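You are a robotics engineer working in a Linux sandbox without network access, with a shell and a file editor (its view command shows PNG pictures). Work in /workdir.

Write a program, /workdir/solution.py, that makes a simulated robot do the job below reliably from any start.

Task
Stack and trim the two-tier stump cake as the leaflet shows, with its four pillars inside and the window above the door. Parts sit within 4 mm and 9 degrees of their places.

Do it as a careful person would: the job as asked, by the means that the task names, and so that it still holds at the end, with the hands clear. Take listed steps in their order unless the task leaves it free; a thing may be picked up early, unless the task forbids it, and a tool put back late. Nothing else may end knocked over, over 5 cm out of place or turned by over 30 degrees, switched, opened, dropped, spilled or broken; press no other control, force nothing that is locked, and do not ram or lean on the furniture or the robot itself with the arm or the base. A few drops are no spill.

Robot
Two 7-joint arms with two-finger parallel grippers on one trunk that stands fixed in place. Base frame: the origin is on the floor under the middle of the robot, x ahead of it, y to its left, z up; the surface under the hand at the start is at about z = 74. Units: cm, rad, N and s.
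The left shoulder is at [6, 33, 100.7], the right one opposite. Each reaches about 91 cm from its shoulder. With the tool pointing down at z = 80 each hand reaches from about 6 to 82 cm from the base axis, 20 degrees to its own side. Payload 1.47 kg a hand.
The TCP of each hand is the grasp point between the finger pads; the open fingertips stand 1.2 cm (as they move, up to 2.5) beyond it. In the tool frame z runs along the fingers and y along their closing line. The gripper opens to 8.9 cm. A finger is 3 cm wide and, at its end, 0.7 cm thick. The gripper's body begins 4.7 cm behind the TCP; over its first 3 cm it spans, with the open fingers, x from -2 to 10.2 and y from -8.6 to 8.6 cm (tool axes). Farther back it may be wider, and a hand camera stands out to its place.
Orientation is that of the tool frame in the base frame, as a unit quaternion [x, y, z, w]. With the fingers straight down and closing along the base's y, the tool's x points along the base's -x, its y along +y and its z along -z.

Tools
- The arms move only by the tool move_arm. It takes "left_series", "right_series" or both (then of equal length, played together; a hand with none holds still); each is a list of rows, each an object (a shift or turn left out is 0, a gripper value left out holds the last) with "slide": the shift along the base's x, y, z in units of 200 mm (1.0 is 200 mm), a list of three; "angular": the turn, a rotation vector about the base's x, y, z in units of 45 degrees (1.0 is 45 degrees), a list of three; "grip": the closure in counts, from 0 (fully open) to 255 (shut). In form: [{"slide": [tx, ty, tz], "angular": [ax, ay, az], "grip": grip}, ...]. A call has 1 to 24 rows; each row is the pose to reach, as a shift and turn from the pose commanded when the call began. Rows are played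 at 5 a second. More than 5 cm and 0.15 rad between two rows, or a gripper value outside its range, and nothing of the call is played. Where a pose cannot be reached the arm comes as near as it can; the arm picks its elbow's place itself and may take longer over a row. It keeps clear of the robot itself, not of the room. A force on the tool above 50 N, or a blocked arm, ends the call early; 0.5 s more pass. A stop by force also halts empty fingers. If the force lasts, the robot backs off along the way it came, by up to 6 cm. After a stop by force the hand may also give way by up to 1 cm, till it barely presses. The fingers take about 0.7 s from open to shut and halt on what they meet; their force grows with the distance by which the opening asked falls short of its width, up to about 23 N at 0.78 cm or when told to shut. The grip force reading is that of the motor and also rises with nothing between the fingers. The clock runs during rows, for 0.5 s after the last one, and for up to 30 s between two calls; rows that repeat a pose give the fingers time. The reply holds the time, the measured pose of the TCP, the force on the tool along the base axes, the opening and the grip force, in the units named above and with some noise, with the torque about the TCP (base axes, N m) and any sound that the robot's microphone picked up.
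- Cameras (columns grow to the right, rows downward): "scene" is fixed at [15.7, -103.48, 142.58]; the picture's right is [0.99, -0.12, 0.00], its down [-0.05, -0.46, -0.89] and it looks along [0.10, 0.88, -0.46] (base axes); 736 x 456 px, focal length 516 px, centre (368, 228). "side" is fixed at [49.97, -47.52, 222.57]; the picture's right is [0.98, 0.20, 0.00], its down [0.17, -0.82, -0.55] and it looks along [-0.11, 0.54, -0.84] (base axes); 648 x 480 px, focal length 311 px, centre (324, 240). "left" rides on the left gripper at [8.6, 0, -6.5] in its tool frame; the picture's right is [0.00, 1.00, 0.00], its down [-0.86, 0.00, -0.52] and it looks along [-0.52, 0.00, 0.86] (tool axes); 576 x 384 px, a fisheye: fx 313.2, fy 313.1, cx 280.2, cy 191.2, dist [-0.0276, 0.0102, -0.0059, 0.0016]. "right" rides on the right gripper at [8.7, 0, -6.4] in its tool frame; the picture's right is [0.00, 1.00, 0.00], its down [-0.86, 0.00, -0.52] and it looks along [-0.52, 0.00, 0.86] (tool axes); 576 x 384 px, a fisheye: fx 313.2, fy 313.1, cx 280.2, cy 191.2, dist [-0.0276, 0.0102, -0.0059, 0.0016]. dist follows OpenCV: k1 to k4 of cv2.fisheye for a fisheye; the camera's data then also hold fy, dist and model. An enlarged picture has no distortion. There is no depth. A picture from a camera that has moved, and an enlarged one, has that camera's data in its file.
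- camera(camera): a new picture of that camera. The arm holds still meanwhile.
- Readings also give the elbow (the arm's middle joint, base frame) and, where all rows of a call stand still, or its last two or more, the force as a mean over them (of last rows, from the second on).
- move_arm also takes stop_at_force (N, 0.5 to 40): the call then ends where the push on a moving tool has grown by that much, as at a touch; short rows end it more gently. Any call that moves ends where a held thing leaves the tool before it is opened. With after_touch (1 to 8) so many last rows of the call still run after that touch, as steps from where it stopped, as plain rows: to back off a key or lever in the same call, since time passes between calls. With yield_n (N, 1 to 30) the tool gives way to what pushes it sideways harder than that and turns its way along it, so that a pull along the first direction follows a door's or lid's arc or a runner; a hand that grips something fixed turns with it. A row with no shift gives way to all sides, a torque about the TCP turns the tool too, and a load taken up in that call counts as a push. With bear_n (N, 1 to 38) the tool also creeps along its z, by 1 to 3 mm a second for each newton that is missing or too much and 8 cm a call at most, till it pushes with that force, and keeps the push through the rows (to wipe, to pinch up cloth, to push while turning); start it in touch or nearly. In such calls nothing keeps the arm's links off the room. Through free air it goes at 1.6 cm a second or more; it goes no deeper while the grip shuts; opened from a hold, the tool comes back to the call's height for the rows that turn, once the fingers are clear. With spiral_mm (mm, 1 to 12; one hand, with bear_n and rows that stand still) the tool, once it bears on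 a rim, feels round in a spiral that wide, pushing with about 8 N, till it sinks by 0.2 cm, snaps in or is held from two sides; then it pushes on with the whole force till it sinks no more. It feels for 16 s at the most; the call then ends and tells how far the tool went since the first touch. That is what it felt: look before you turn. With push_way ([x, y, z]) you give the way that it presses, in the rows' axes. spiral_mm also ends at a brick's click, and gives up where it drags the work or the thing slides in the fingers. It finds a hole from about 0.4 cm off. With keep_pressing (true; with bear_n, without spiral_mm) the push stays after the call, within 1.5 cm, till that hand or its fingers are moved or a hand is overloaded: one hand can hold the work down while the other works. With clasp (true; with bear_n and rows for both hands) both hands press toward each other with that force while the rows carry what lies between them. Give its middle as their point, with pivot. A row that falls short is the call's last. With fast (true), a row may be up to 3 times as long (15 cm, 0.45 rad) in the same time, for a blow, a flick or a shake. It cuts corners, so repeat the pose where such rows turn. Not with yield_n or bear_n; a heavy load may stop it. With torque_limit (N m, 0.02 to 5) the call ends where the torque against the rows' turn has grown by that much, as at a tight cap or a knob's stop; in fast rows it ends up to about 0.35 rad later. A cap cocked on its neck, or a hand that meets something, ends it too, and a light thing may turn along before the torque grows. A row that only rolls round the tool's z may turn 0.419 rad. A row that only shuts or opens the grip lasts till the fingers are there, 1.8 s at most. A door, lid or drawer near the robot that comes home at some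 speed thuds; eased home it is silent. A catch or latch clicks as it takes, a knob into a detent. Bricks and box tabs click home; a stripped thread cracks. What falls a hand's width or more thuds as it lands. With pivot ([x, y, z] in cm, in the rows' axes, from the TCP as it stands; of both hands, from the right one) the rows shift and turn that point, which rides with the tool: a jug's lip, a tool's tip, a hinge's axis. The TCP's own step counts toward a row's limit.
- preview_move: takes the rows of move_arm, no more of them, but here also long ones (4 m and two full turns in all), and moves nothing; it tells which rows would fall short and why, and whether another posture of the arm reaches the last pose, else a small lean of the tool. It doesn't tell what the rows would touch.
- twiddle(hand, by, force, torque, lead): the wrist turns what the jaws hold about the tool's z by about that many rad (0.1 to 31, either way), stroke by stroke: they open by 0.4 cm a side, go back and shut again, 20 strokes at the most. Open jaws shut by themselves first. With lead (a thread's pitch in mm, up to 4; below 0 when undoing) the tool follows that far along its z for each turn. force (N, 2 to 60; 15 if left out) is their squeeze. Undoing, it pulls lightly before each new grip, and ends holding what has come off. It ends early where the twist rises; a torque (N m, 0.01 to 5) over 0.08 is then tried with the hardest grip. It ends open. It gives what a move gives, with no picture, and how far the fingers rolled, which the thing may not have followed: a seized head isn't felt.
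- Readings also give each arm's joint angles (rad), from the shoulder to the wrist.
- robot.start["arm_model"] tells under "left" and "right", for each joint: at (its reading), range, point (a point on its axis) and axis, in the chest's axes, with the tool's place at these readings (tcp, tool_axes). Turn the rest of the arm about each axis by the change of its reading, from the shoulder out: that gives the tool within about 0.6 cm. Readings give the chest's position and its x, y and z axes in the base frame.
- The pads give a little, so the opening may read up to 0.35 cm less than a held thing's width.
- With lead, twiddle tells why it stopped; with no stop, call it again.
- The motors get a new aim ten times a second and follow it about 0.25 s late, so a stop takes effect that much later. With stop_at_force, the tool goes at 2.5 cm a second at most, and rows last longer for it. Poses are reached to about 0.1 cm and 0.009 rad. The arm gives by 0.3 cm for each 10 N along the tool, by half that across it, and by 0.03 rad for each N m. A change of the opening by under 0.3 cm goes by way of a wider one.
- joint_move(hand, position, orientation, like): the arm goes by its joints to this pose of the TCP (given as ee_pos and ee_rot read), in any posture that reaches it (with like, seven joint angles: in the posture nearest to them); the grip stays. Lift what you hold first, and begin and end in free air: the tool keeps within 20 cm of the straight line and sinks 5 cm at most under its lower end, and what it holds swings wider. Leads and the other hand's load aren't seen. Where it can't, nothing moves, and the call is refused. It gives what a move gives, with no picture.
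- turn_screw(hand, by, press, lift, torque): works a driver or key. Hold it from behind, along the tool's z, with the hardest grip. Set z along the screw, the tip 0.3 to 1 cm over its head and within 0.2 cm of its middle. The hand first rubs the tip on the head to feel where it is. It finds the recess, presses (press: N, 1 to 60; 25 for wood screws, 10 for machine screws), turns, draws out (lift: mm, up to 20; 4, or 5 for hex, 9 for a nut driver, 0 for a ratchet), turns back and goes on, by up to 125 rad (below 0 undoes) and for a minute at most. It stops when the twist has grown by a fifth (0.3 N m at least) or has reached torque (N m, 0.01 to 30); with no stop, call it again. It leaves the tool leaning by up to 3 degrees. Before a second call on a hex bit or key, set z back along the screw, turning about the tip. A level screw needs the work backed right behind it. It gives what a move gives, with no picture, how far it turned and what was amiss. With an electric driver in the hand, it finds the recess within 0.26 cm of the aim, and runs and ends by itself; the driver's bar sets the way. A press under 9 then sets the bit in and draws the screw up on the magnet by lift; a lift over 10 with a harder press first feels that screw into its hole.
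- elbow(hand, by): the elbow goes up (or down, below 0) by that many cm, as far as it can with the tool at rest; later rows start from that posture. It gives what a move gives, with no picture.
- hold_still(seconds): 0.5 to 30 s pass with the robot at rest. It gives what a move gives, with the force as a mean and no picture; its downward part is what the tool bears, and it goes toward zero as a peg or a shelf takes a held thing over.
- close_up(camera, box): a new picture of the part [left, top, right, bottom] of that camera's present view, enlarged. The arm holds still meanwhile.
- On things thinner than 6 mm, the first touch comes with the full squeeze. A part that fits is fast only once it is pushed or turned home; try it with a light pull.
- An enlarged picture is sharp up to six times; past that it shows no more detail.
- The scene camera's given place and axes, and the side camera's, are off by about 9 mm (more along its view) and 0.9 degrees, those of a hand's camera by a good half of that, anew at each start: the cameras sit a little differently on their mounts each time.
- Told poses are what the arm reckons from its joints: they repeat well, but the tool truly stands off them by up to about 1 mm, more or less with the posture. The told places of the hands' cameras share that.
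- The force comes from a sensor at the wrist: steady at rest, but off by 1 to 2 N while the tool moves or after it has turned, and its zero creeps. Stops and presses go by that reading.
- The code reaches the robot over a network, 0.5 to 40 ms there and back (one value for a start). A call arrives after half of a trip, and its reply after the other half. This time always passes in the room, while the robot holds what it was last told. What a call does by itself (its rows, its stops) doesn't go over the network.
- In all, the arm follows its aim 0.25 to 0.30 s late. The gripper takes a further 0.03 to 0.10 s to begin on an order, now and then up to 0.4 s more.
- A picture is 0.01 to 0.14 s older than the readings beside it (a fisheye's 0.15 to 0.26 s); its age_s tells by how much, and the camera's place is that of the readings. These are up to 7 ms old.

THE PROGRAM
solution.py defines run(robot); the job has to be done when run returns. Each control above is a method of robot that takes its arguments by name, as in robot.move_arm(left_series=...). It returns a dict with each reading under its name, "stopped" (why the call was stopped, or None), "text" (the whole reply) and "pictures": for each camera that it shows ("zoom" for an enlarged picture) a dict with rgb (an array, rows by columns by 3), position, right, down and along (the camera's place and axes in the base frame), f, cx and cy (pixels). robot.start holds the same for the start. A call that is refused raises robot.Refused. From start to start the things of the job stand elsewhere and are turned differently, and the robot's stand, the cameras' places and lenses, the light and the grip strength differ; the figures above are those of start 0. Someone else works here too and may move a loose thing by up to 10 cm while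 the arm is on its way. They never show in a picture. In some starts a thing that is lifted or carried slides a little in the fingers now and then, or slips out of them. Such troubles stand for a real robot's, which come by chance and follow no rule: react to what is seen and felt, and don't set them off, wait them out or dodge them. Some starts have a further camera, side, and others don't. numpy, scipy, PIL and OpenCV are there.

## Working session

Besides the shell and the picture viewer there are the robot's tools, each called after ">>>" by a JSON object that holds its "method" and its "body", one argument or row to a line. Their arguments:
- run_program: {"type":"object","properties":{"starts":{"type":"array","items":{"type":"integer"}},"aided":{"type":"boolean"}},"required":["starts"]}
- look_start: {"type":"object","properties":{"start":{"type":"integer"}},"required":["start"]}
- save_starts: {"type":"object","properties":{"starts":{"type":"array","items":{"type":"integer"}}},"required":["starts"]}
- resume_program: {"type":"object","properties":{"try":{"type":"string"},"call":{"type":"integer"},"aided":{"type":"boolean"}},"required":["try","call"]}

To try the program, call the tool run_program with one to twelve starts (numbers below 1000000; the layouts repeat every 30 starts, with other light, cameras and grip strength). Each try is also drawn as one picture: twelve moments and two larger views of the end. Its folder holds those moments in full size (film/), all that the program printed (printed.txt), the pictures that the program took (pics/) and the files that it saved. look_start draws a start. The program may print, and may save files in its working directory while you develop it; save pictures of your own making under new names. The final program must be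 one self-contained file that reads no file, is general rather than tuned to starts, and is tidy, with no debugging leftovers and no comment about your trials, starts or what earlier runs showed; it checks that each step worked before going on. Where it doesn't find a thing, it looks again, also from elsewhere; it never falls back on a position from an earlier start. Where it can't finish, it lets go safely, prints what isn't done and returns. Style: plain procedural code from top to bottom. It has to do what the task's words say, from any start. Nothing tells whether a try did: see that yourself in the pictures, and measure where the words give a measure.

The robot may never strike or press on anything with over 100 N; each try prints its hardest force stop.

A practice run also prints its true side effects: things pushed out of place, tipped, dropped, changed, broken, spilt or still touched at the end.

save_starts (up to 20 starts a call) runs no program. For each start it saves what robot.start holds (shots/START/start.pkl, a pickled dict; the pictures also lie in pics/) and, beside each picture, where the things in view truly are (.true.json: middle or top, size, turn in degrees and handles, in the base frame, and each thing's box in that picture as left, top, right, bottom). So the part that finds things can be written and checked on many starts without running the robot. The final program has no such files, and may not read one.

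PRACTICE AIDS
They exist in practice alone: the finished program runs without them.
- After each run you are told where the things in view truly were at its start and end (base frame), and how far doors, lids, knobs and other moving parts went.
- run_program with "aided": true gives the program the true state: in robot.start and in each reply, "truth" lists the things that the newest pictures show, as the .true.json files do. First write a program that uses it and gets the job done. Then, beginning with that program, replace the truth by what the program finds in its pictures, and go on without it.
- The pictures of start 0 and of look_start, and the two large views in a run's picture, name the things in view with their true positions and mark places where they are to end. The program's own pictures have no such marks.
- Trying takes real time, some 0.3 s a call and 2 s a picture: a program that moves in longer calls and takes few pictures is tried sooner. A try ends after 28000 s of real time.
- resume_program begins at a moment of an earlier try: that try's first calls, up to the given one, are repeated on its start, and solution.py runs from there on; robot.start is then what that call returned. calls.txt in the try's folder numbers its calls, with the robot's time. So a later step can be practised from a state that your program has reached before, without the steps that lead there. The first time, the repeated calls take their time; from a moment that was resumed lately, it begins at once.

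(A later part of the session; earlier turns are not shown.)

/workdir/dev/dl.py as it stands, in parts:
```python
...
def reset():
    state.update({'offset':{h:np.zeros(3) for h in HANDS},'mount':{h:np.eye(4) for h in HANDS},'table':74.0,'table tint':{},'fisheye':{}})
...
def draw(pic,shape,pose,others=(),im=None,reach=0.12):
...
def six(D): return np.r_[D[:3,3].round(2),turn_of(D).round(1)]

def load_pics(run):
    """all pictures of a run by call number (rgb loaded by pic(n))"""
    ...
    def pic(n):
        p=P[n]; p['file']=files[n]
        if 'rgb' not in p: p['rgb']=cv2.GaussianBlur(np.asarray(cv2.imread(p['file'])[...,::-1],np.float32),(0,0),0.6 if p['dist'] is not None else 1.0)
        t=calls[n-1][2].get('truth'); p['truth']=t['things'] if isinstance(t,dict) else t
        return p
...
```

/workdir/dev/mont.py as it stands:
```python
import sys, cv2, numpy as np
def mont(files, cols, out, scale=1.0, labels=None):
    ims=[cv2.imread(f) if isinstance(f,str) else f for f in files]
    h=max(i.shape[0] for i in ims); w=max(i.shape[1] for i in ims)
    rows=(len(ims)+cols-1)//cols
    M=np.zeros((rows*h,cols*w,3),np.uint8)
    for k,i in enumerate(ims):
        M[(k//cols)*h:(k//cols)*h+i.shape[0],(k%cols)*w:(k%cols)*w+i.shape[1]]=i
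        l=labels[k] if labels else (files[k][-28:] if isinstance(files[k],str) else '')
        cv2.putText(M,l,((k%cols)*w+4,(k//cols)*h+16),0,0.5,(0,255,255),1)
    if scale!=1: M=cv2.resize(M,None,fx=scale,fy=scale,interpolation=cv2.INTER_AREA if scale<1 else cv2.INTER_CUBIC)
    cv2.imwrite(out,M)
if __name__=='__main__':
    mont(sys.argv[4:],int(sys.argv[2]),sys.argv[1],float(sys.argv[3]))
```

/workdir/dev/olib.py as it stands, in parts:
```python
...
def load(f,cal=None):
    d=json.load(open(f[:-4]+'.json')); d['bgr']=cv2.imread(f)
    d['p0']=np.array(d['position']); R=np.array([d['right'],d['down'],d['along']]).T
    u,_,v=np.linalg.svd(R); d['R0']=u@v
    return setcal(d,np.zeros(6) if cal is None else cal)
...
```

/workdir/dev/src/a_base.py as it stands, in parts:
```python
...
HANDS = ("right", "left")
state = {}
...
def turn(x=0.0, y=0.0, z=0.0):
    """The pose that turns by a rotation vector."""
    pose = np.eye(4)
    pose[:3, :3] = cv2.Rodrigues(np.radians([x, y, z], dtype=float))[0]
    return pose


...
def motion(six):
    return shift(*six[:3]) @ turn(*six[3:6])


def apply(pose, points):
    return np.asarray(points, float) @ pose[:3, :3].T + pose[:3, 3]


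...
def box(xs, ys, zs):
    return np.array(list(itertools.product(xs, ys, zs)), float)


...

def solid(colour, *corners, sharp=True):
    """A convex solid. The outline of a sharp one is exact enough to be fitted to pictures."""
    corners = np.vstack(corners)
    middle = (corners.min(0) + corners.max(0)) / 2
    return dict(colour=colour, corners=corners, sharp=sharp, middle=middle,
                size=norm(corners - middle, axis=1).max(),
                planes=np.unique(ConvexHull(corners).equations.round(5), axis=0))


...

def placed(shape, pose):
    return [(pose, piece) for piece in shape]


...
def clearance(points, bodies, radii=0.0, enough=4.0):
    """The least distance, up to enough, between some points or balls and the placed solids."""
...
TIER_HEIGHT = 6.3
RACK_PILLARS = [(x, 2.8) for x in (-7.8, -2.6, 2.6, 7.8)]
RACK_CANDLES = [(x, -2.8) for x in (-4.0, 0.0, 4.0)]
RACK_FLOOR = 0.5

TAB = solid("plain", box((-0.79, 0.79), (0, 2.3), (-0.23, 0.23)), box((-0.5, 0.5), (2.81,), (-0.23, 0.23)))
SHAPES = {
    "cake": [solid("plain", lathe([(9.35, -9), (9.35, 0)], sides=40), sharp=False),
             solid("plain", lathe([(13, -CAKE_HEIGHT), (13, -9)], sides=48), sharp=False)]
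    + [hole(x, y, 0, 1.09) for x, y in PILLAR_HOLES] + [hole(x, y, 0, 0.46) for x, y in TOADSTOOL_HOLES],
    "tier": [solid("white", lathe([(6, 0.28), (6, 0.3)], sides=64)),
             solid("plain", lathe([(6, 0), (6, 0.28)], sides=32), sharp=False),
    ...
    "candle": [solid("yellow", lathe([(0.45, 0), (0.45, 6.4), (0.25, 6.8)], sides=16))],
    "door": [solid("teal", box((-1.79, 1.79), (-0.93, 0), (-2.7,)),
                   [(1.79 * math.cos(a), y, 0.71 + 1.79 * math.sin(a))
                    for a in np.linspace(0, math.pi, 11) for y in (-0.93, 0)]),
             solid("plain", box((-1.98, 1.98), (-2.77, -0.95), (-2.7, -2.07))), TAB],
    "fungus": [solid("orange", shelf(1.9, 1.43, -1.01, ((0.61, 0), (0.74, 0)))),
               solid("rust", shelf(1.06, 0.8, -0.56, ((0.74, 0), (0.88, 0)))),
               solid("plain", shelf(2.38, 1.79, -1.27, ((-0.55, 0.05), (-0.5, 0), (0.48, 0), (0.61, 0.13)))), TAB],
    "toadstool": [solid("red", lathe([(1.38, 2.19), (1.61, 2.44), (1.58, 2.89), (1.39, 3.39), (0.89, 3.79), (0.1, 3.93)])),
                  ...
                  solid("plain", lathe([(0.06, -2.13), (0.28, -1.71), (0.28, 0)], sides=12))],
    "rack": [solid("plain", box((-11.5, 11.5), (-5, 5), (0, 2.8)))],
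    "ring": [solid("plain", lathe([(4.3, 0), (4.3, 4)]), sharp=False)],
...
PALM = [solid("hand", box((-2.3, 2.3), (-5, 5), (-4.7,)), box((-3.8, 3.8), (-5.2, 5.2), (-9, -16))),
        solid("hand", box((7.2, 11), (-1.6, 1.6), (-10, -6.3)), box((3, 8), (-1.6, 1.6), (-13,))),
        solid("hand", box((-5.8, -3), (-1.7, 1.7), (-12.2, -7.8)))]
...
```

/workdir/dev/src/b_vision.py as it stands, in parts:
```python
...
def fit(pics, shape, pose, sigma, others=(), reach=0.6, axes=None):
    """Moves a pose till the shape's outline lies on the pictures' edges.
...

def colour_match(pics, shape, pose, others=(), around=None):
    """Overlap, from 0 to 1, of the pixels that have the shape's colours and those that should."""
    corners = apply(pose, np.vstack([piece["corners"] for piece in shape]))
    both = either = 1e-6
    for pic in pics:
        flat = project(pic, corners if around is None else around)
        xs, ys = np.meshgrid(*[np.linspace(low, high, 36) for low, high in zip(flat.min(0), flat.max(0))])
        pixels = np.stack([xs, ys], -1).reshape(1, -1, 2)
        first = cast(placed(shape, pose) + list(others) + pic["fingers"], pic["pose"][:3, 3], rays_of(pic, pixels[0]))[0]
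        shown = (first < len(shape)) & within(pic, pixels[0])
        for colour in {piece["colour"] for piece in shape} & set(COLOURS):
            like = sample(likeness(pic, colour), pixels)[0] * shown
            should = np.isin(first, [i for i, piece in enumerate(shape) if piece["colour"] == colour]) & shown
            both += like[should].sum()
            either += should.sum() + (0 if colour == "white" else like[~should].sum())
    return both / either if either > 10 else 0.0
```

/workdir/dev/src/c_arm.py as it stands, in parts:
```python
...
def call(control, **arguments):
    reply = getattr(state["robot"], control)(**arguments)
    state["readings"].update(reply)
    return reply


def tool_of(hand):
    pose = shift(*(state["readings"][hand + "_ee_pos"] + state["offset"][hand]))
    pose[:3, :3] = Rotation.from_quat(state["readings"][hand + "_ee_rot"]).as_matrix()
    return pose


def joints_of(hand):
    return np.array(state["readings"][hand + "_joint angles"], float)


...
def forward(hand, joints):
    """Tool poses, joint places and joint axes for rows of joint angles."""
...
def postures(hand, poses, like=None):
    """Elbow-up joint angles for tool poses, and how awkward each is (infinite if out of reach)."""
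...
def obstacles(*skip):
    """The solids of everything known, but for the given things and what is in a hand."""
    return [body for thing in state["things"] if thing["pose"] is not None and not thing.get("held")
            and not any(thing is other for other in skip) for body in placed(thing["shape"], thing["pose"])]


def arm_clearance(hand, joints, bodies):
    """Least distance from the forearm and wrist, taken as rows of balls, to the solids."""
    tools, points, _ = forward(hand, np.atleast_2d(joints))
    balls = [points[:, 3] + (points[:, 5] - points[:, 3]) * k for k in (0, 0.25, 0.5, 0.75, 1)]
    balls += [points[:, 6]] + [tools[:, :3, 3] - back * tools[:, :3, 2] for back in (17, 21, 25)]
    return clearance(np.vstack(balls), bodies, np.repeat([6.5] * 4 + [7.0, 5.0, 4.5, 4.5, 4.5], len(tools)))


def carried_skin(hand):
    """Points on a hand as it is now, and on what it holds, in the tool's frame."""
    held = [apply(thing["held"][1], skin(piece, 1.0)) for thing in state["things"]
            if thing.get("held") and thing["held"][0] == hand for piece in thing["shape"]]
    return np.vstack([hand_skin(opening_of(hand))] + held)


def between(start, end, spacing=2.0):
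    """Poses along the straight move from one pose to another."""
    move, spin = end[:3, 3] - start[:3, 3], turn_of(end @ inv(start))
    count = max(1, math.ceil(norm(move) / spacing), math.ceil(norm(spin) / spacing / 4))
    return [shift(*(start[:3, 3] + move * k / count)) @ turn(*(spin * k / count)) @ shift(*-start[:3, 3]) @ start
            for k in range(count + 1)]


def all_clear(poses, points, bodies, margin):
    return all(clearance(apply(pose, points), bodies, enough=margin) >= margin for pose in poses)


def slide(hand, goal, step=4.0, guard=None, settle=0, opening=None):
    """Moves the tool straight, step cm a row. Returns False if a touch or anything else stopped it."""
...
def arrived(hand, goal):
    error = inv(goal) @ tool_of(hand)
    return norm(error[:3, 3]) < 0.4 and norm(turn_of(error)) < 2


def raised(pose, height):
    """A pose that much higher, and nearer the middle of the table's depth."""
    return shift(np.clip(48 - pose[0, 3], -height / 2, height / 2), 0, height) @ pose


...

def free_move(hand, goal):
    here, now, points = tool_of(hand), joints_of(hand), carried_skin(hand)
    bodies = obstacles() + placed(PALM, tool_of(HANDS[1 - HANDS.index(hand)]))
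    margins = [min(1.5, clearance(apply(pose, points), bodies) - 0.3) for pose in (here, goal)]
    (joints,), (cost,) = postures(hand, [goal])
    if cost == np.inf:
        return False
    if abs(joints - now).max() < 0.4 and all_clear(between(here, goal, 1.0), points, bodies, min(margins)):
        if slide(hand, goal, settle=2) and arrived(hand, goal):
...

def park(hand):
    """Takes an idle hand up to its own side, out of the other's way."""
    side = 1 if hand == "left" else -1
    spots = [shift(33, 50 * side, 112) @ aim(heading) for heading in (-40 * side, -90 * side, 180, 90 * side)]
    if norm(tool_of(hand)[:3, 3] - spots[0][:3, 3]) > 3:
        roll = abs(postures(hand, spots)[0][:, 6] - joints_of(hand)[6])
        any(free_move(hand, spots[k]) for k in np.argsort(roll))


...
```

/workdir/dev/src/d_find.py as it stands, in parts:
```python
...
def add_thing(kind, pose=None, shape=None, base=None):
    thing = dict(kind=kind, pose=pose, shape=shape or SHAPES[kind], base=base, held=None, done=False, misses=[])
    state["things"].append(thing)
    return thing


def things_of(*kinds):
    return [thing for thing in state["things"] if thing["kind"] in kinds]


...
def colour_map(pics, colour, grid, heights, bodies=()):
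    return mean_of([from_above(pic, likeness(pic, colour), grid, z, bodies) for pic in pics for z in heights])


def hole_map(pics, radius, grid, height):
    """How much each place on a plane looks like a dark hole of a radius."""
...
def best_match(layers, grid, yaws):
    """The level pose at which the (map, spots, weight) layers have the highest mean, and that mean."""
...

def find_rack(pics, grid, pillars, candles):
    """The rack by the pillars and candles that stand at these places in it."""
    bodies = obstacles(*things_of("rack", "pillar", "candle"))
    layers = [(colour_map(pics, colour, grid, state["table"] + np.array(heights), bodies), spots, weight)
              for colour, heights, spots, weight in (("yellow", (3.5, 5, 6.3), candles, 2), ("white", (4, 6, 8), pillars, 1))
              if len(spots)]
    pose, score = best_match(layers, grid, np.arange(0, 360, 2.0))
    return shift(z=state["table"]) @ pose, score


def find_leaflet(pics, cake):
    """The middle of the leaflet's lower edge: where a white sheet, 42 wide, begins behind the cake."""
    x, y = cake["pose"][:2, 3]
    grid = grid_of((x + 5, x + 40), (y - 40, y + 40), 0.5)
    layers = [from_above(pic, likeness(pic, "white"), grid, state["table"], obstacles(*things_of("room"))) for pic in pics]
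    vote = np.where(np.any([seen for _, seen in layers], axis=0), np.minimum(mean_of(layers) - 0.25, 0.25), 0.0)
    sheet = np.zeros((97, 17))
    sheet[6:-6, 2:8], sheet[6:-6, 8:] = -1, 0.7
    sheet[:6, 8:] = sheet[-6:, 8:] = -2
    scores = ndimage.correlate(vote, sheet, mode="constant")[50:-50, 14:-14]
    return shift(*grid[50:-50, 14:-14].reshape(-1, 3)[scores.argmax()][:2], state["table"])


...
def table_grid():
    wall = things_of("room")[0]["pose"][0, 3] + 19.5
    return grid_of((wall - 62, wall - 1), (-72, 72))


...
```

View /workdir/pics/m1.png

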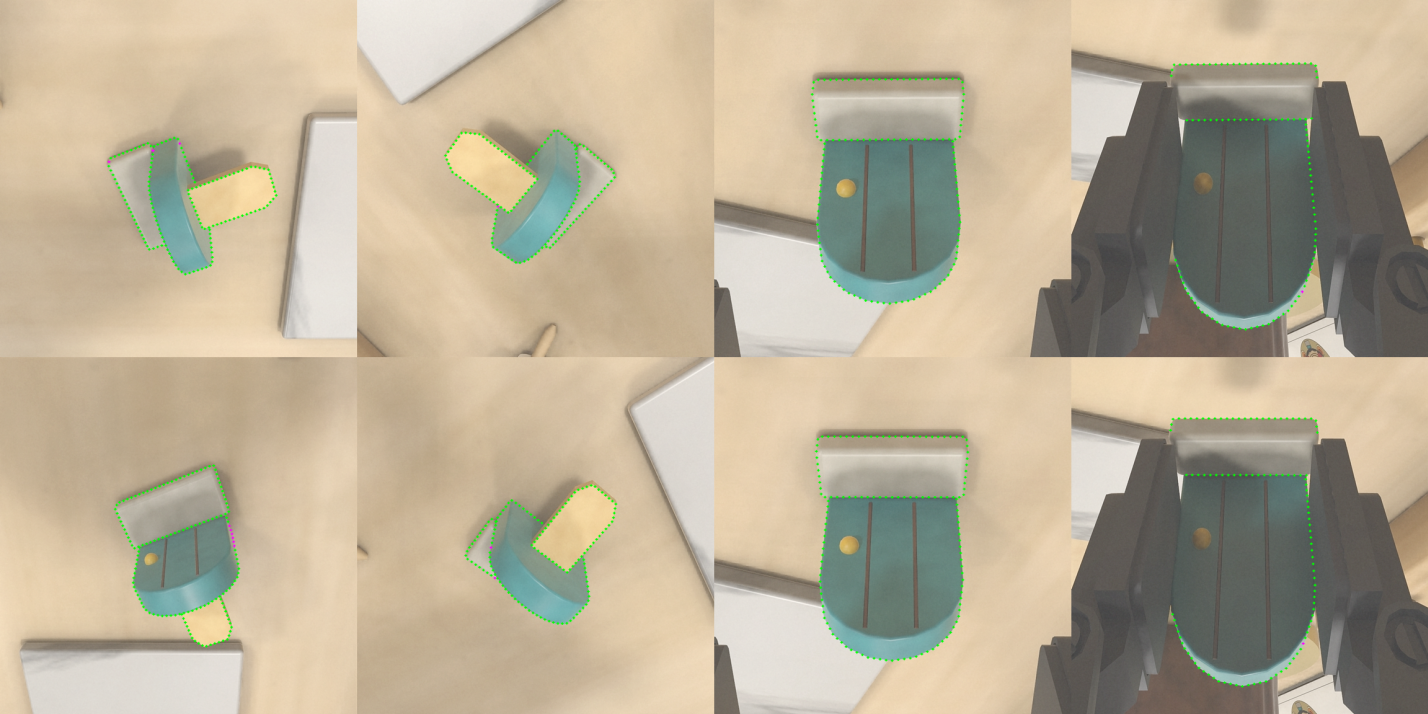

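```bash
cd /workdir/dev; python3 - <<'E'
def edit(f,*pairs):
    s=open(f).read()
    for a,b in pairs:
        assert s.count(a)==1,(f,s.count(a),a)
        s=s.replace(a,b)
    open(f,'w').write(s)
edit('src/a_base.py',
('''def solid(colour''','''def arch(layers):
    """Corners of the door's round-topped plate, from (depth, inset) pairs."""
    return np.array([corner for y, inset in layers for a in np.linspace(0, math.pi, 11)
                     for corner in (((1.78 - inset) * math.cos(a), y, z)
                                    for z in (inset - 2.71, 0.69 + (1.78 - inset) * math.sin(a)))])


def solid(colour'''),
('''TAB = solid("plain", box((-0.79, 0.79), (0, 2.3), (-0.23, 0.23)), box((-0.5, 0.5), (2.81,), (-0.23, 0.23)))
''','''TAB = [solid("plain", box((-0.78, 0.78), (0, 2.32), zs), box((-0.48, 0.48), (2.78,), zs), sharp=sharp)
       for zs, sharp in (((0.21, 0.23), True), ((-0.21, 0.21), False), ((-0.23, -0.21), True))]
'''),
('''    "door": [solid("teal", box((-1.79, 1.79), (-0.93, 0), (-2.7,)),
                   [(1.79 * math.cos(a), y, 0.71 + 1.79 * math.sin(a))
                    for a in np.linspace(0, math.pi, 11) for y in (-0.93, 0)]),
             solid("plain", box((-1.98, 1.98), (-2.77, -0.95), (-2.7, -2.07))), TAB],
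''','''    "door": [solid("teal", arch(((0, 0.06), (-0.06, 0), (-0.94, 0), (-1, 0.06)))),
             solid("plain", box((-1.95, 1.95), (-2.72, -1.06), (-2.7, -2.07)))] + TAB,
'''),
('''(0.61, 0.13)))), TAB],''','''(0.61, 0.13))))] + TAB,'''),
('''    "rack": [solid("plain", box((-11.5, 11.5), (-5, 5), (0, 2.8)))],''','''    "rack": [solid("plain", box((-11.5, 11.5), (-5, 5), (0, RACK_TOP)))],'''),
('''RACK_PILLARS = [(x, 2.8) for x in (-7.8, -2.6, 2.6, 7.8)]
RACK_CANDLES = [(x, -2.8) for x in (-4.0, 0.0, 4.0)]
RACK_FLOOR = 0.5
''','''RACK_PLACES = {"pillar": [(x, 2.8) for x in (-7.8, -2.6, 2.6, 7.8)], "candle": [(x, -2.8) for x in (-4.0, 0.0, 4.0)]}
RACK_FLOOR, RACK_TOP = 0.5, 2.8
'''))
edit('src/b_vision.py',
('''def colour_match(''','''def best_fit(pics, shape, pose, sigma, others, axes, starts):
    """Fits from the given pose and, if that is poor, from some (shift, turn) starts around it."""
    best, handicap = fit(pics, shape, pose, sigma, others, 0.6, axes), 0.08
    for start in starts if best[1] < 0.85 else ():
        other = fit(pics, shape, axes @ motion(start) @ inv(axes) @ pose, sigma, others, 0.6, axes)
        if other[1] > best[1] + handicap:
            best, handicap = other, 0.0
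    return best


def colour_match('''))
edit('src/c_arm.py',
('''def raised(pose, height):
    """A pose that much higher, and nearer the middle of the table's depth."""
    return shift(np.clip(48 - pose[0, 3], -height / 2, height / 2), 0, height) @ pose
''','''def ways_out(hand, pose, joints, points, bodies):
    """The (length, pose, joints) of free places above a pose, some nearer the middle of the arm's reach."""
    inward, margin = np.clip(48 - pose[0, 3], -9, 9), min(1.5, clearance(apply(pose, points), bodies) - 0.3)
    moves = [(0, 0, 6), (0, 0, 12), (inward / 2, 0, 8), (0, 0, 19), (inward, 0, 19)]
    ends = [shift(*move) @ pose for move in moves]
    return [(0, pose, joints)] + [(norm(move), end, angles) for move, end, angles, cost
                                  in zip(moves, ends, *postures(hand, ends, joints))
                                  if cost < np.inf and all_clear(between(pose, end), points, bodies, margin)]
'''))
s=open('src/c_arm.py').read()
a=s.index('def free_move('); b=s.index('def park(')
s=s[:a]+'''def swing(hand, pose, joints):
    """Takes the arm by its joints to a pose. False if that is refused or stopped."""
    try:
        return not call("joint_move", hand=hand, position=(pose[:3, 3] - state["offset"][hand]).tolist(),
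                        orientation=Rotation.from_matrix(pose[:3, :3]).as_quat().tolist(), like=joints.tolist())["stopped"]
    except state["robot"].Refused:
        return False


def free_move(hand, goal):
    here, points = tool_of(hand), carried_skin(hand)
    bodies = obstacles() + placed(PALM, tool_of(HANDS[1 - HANDS.index(hand)]))
    margin = min([1.5] + [clearance(apply(pose, points), bodies) - 0.3 for pose in (here, goal)])
    (joints,), (cost,) = postures(hand, [goal])
    if cost == np.inf:
        return False
    if abs(joints - joints_of(hand)).max() < 0.4 and all_clear(between(here, goal, 1.0), points, bodies, margin):
        if slide(hand, goal, settle=2) and arrived(hand, goal):
            return True
    routes = itertools.product(ways_out(hand, tool_of(hand), joints_of(hand), points, bodies),
                               ways_out(hand, goal, joints, points, bodies))
    for (lift, up, first), (_, down, last) in sorted(routes, key=lambda route: route[0][0] + route[1][0]):
        path = np.linspace(first, last, 3 + int(abs(first - last).max() / 0.07))
        if arm_clearance(hand, path, bodies) > 1 and all_clear(forward(hand, path)[0], points, bodies, 2.5):
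            if lift and not slide(hand, up):
                return False
            if not swing(hand, down, last):
                if all_clear(between(tool_of(hand), down), points, bodies, 2):
                    slide(hand, down)
                if not arrived(hand, down):
                    return False
            return slide(hand, goal, settle=2) and arrived(hand, goal)
    return False


'''+s[b:]
open('src/c_arm.py','w').write(s)
s=open('src/d_find.py').read()
a=s.index('def find_rack('); b=s.index('def find_leaflet(')
s=s[:a]+'''def find_rack(pics, grid):
    """The rack by what stands in it and its empty holes, and the (kind, place in it) of what stands there."""
    bodies, table = obstacles(*things_of("rack", "pillar", "candle")), state["table"]
    standing = {"pillar": colour_map(pics, "white", grid, table + np.array([4, 6, 8]), bodies),
                "candle": colour_map(pics, "yellow", grid, table + np.array([3.5, 5, 6.3]), bodies)}
    layers = [(np.maximum(standing[kind], hole_map(pics, radius, grid, table + RACK_TOP)), RACK_PLACES[kind], weight)
              for kind, radius, weight in (("pillar", 1.05, 2), ("candle", 0.55, 3))]
    pose = shift(z=table) @ best_match(layers, grid, np.arange(0, 360, 2.0))[0]
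    found = []
    for kind, places in RACK_PLACES.items():
        for place in (shift(x, y, RACK_FLOOR) for x, y in places):
            if colour_match(pics, SHAPES[kind][:1], pose @ place, bodies + placed(SHAPES["rack"], pose)) > 0.15:
                found.append((kind, place))
    shape = SHAPES["rack"] + [moved(piece, place) for kind, place in found for piece in SHAPES[kind]]
    return fit(pics, shape, pose, (1, 1, 0.02, 0.05, 0.05, 3), bodies, reach=1.0)[0], found


'''+s[b:]
open('src/d_find.py','w').write(s)
edit('src/a_base.py',('''def placed(shape''','''def moved(piece, change):
    return solid(piece["colour"], apply(change, piece["corners"]), sharp=piece["sharp"])


def placed(shape'''))
E
cat > t9.py <<'E'
from dl import *
reset(); pic,ns,calls=load_pics('008')
state['things']=[]; add_thing('cake',shift(46.47,-4.82,84.2)@turn(z=-92.2)); add_thing('room',shift(64.5,-7.8,74))
ims=[]
for S in ((42,45,48,53,56,59),(68,71,74,79,82,85),(238,241,244,249,252,255)):
    pics=[pic(n) for n in S]; t=time.time()
    P,found=find_rack(pics,table_grid()); print(six(P),[(k,p[0,3]) for k,p in found],round(time.time()-t,1))
    b=obstacles()
    print([round(colour_match(pics,SHAPES[k][:1],P@shift(x,y,.5),b+placed(SHAPES['rack'],P)),2) for k,pl in RACK_PLACES.items() for x,y in pl])
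    shape = SHAPES["rack"] + [moved(piece, place) for kind, place in found for piece in SHAPES[kind]]
    ims+=[draw(p,shape,P) for p in pics[:3]]
mont(ims,3,'../pics/m1.png',.8)
print([t for t in pic(42)['truth'] if 'rack' in t['name']])
E
OMP_NUM_THREADS=1 python3 t9.py
```

```text
[ 56.85  22.58  74.08  -0.    -0.   -88.3 ] [('pillar', np.float64(-7.8)), ('pillar', np.float64(-2.6)), ('pillar', np.float64(2.6)), ('pillar', np.float64(7.8)), ('candle', np.float64(-4.0)), ('candle', np.float64(0.0)), ('candle', np.float64(4.0))] 2.5
[np.float64(0.18), np.float64(0.21), np.float64(0.33), np.float64(0.29), np.float64(0.86), np.float64(0.87), np.float64(0.85)]
[ 56.8   23.55  74.16   0.     0.   -88.6 ] [('pillar', np.float64(-7.8)), ('pillar', np.float64(-2.6)), ('pillar', np.float64(2.6)), ('pillar', np.float64(7.8)), ('candle', np.float64(-4.0)), ('candle', np.float64(0.0)), ('candle', np.float64(4.0))] 2.5
[np.float64(0.55), np.float64(0.5), np.float64(0.54), np.float64(0.52), np.float64(0.2), np.float64(0.25), np.float64(0.42)]
[ 56.87  22.47  74.01  -0.1    0.   -88.5 ] [('candle', np.float64(-4.0)), ('candle', np.float64(0.0)), ('candle', np.float64(4.0))] 2.2
[np.float64(0.0), np.float64(0.0), np.float64(0.0), np.float64(0.0), np.float64(0.85), np.float64(0.84), np.float64(0.79)]
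[]
```

View /workdir/pics/m1.png

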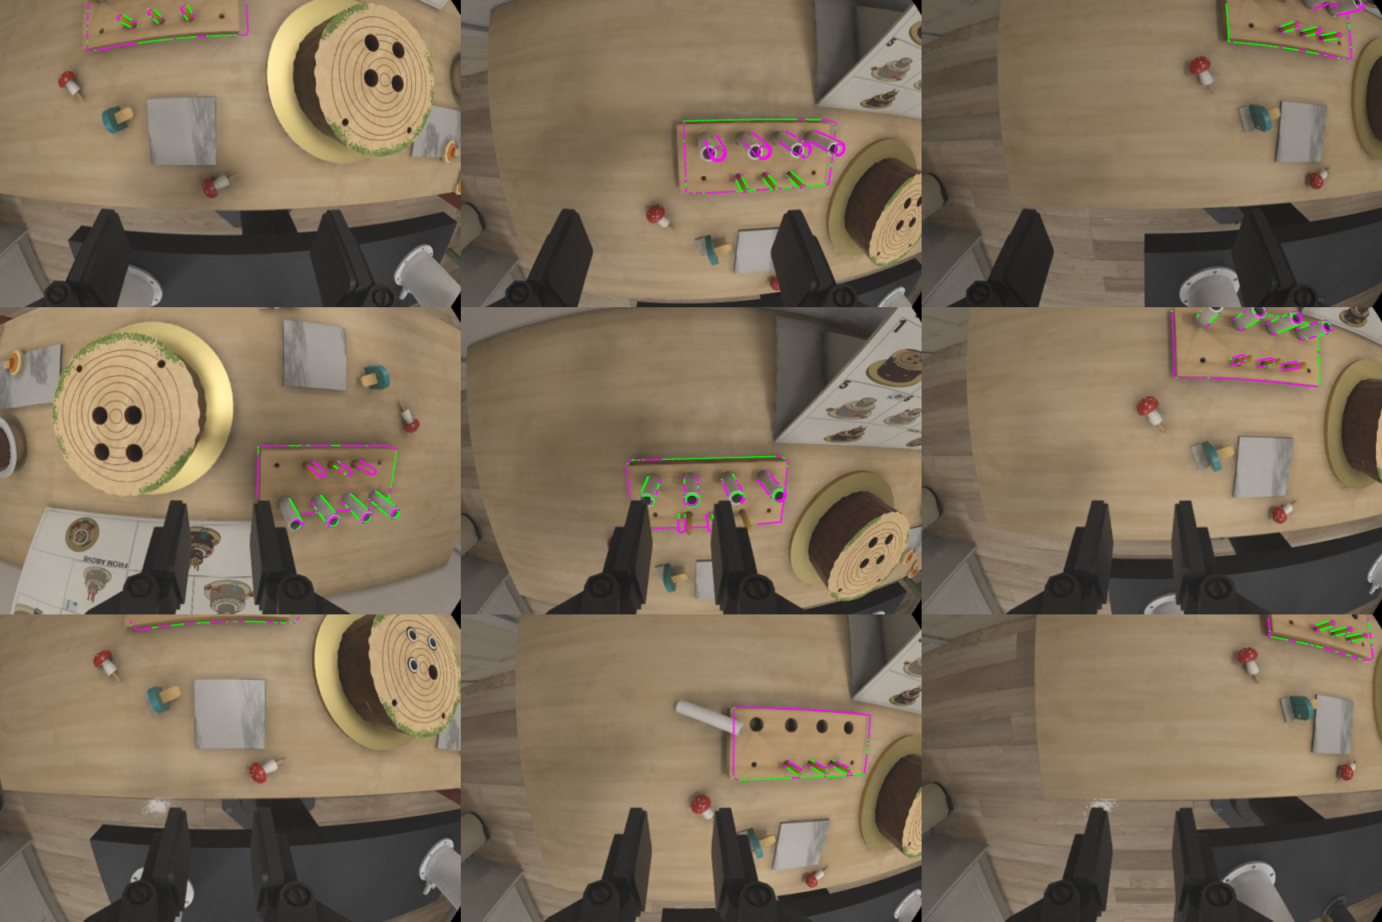

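```bash
cd /workdir/dev; cat > t7.py <<'E'
from dl import *
for n in range(20):
    T={}
    for f in glob.glob(f'../shots/{n}/pics/*.true.json'):
        for t in json.load(open(f))['things']: T[t['name'],tuple(t['centre'])]=t
    P=[t for t in T.values() if t['name']=='cake pillar']; C=[t for t in T.values() if 'candle' in t['name']]
    R=turn(z=P[0]['yaw']); c=np.mean([t['centre'] for t in P],0); F=shift(*c)@R
    print(n,len(P),P[0]['yaw'],np.sort(apply(inv(F),[t['centre'] for t in P])[:,0]).round(1),np.sort(apply(inv(F),[t['centre'] for t in C])[:,0]).round(1),apply(inv(F),[t['centre'] for t in C])[:,1].round(1),[(t['name'],t['size']) for t in T.values() if 'rack' in t['name']])
print({t['name'] for t in T.values()})
E
OMP_NUM_THREADS=1 python3 t7.py
```

```text
0 4 -83.0 [-7.8 -2.6  2.6  7.8] [-3.   1.1  5.1] [-5.6 -5.6 -5.6] []
1 4 -88.0 [-7.8 -2.6  2.6  7.8] [-3.  1.  5.] [-5.5 -5.6 -5.6] []
2 4 -93.0 [-7.8 -2.6  2.6  7.8] [-3.  1.  5.] [-5.6 -5.6 -5.6] []
3 4 -84.0 [-7.8 -2.6  2.6  7.8] [-2.9  1.1  5. ] [-5.6 -5.6 -5.5] []
4 4 -88.0 [-7.8 -2.6  2.6  7.8] [-3.  1.  5.] [-5.6 -5.6 -5.6] []
5 4 -96.0 [-7.8 -2.6  2.6  7.8] [-3.  1.  5.] [-5.6 -5.6 -5.6] []
6 4 -86.0 [-7.7 -2.6  2.6  7.8] [-3.  1.  5.] [-5.6 -5.6 -5.5] []
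7 4 -93.0 [-7.8 -2.6  2.6  7.8] [-3.  1.  5.] [-5.6 -5.7 -5.6] []
8 4 -86.0 [-7.8 -2.6  2.6  7.8] [-3.1  0.9  4.9] [-5.6 -5.6 -5.7] []
9 4 -86.0 [-7.8 -2.6  2.6  7.8] [-3.  1.  5.] [-5.7 -5.6 -5.6] []
10 4 -84.0 [-7.8 -2.6  2.6  7.8] [-3.  1.  5.] [-5.6 -5.7 -5.7] []
11 4 -90.0 [-7.8 -2.6  2.6  7.8] [-3.  1.  5.] [-5.6 -5.6 -5.5] []
12 4 -90.0 [-7.8 -2.6  2.6  7.8] [-3.  1.  5.] [-5.6 -5.6 -5.6] []
13 4 -85.0 [-7.8 -2.6  2.6  7.8] [-3.  1.  5.] [-5.6 -5.6 -5.6] []
14 4 -89.0 [-7.8 -2.6  2.6  7.8] [-3.1  0.9  4.9] [-5.6 -5.6 -5.6] []
15 4 -98.0 [-7.8 -2.6  2.6  7.8] [-3.   1.   5.1] [-5.6 -5.6 -5.6] []
16 4 -93.0 [-7.8 -2.6  2.6  7.8] [-3.  1.  5.] [-5.6 -5.6 -5.6] []
17 4 -90.0 [-7.8 -2.6  2.6  7.8] [-3.1  0.9  4.9] [-5.6 -5.6 -5.6] []
18 4 -88.0 [-7.8 -2.6  2.6  7.8] [-3.  1.  5.] [-5.6 -5.6 -5.7] []
19 4 -86.0 [-7.8 -2.6  2.6  7.8] [-3.   1.   4.9] [-5.6 -5.6 -5.7] []
{'beeswax candle', 'marzipan shelf fungus', 'marzipan fairy door', 'marzipan toadstool', 'small stump tier', 'cake pillar', 'marble door board', 'large stump tier'}
```

```bash
cd /workdir/dev; cat > ed.py <<'E'
def edit(f,*pairs):
    f='/workdir/dev/'+f; s=open(f).read()
    for a,b in pairs:
        assert s.count(a)==1,(f,s.count(a),a)
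        s=s.replace(a,b)
    open(f,'w').write(s)
def swap(f,start,end,new):
    f='/workdir/dev/'+f; s=open(f).read(); a=s.index(start); b=s.index(end,a+1) if end else len(s)
    open(f,'w').write(s[:a]+new+s[b:])
E
python3 - <<'E'
from ed import *
edit('src/a_base.py',('(-4.0, 0.0, 4.0)','(-3.0, 1.0, 5.0)'))
E
OMP_NUM_THREADS=1 python3 t9.py
```

```text
[ 56.82  23.56  74.11   0.    -0.   -88.3 ] [('pillar', np.float64(-7.8)), ('pillar', np.float64(-2.6)), ('pillar', np.float64(2.6)), ('pillar', np.float64(7.8)), ('candle', np.float64(-3.0)), ('candle', np.float64(1.0)), ('candle', np.float64(5.0))] 2.4
[np.float64(0.4), np.float64(0.35), np.float64(0.45), np.float64(0.33), np.float64(0.86), np.float64(0.87), np.float64(0.86)]
[ 56.83  23.57  74.15   0.1   -0.   -88.5 ] [('pillar', np.float64(-7.8)), ('pillar', np.float64(-2.6)), ('pillar', np.float64(2.6)), ('pillar', np.float64(7.8)), ('candle', np.float64(-3.0)), ('candle', np.float64(1.0)), ('candle', np.float64(5.0))] 2.5
[np.float64(0.55), np.float64(0.5), np.float64(0.54), np.float64(0.52), np.float64(0.86), np.float64(0.81), np.float64(0.82)]
[ 56.84  23.5   74.06  -0.1   -0.   -88.4 ] [('candle', np.float64(-3.0)), ('candle', np.float64(1.0)), ('candle', np.float64(5.0))] 2.3
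[np.float64(0.0), np.float64(0.0), np.float64(0.0), np.float64(0.0), np.float64(0.86), np.float64(0.84), np.float64(0.79)]
[]
```

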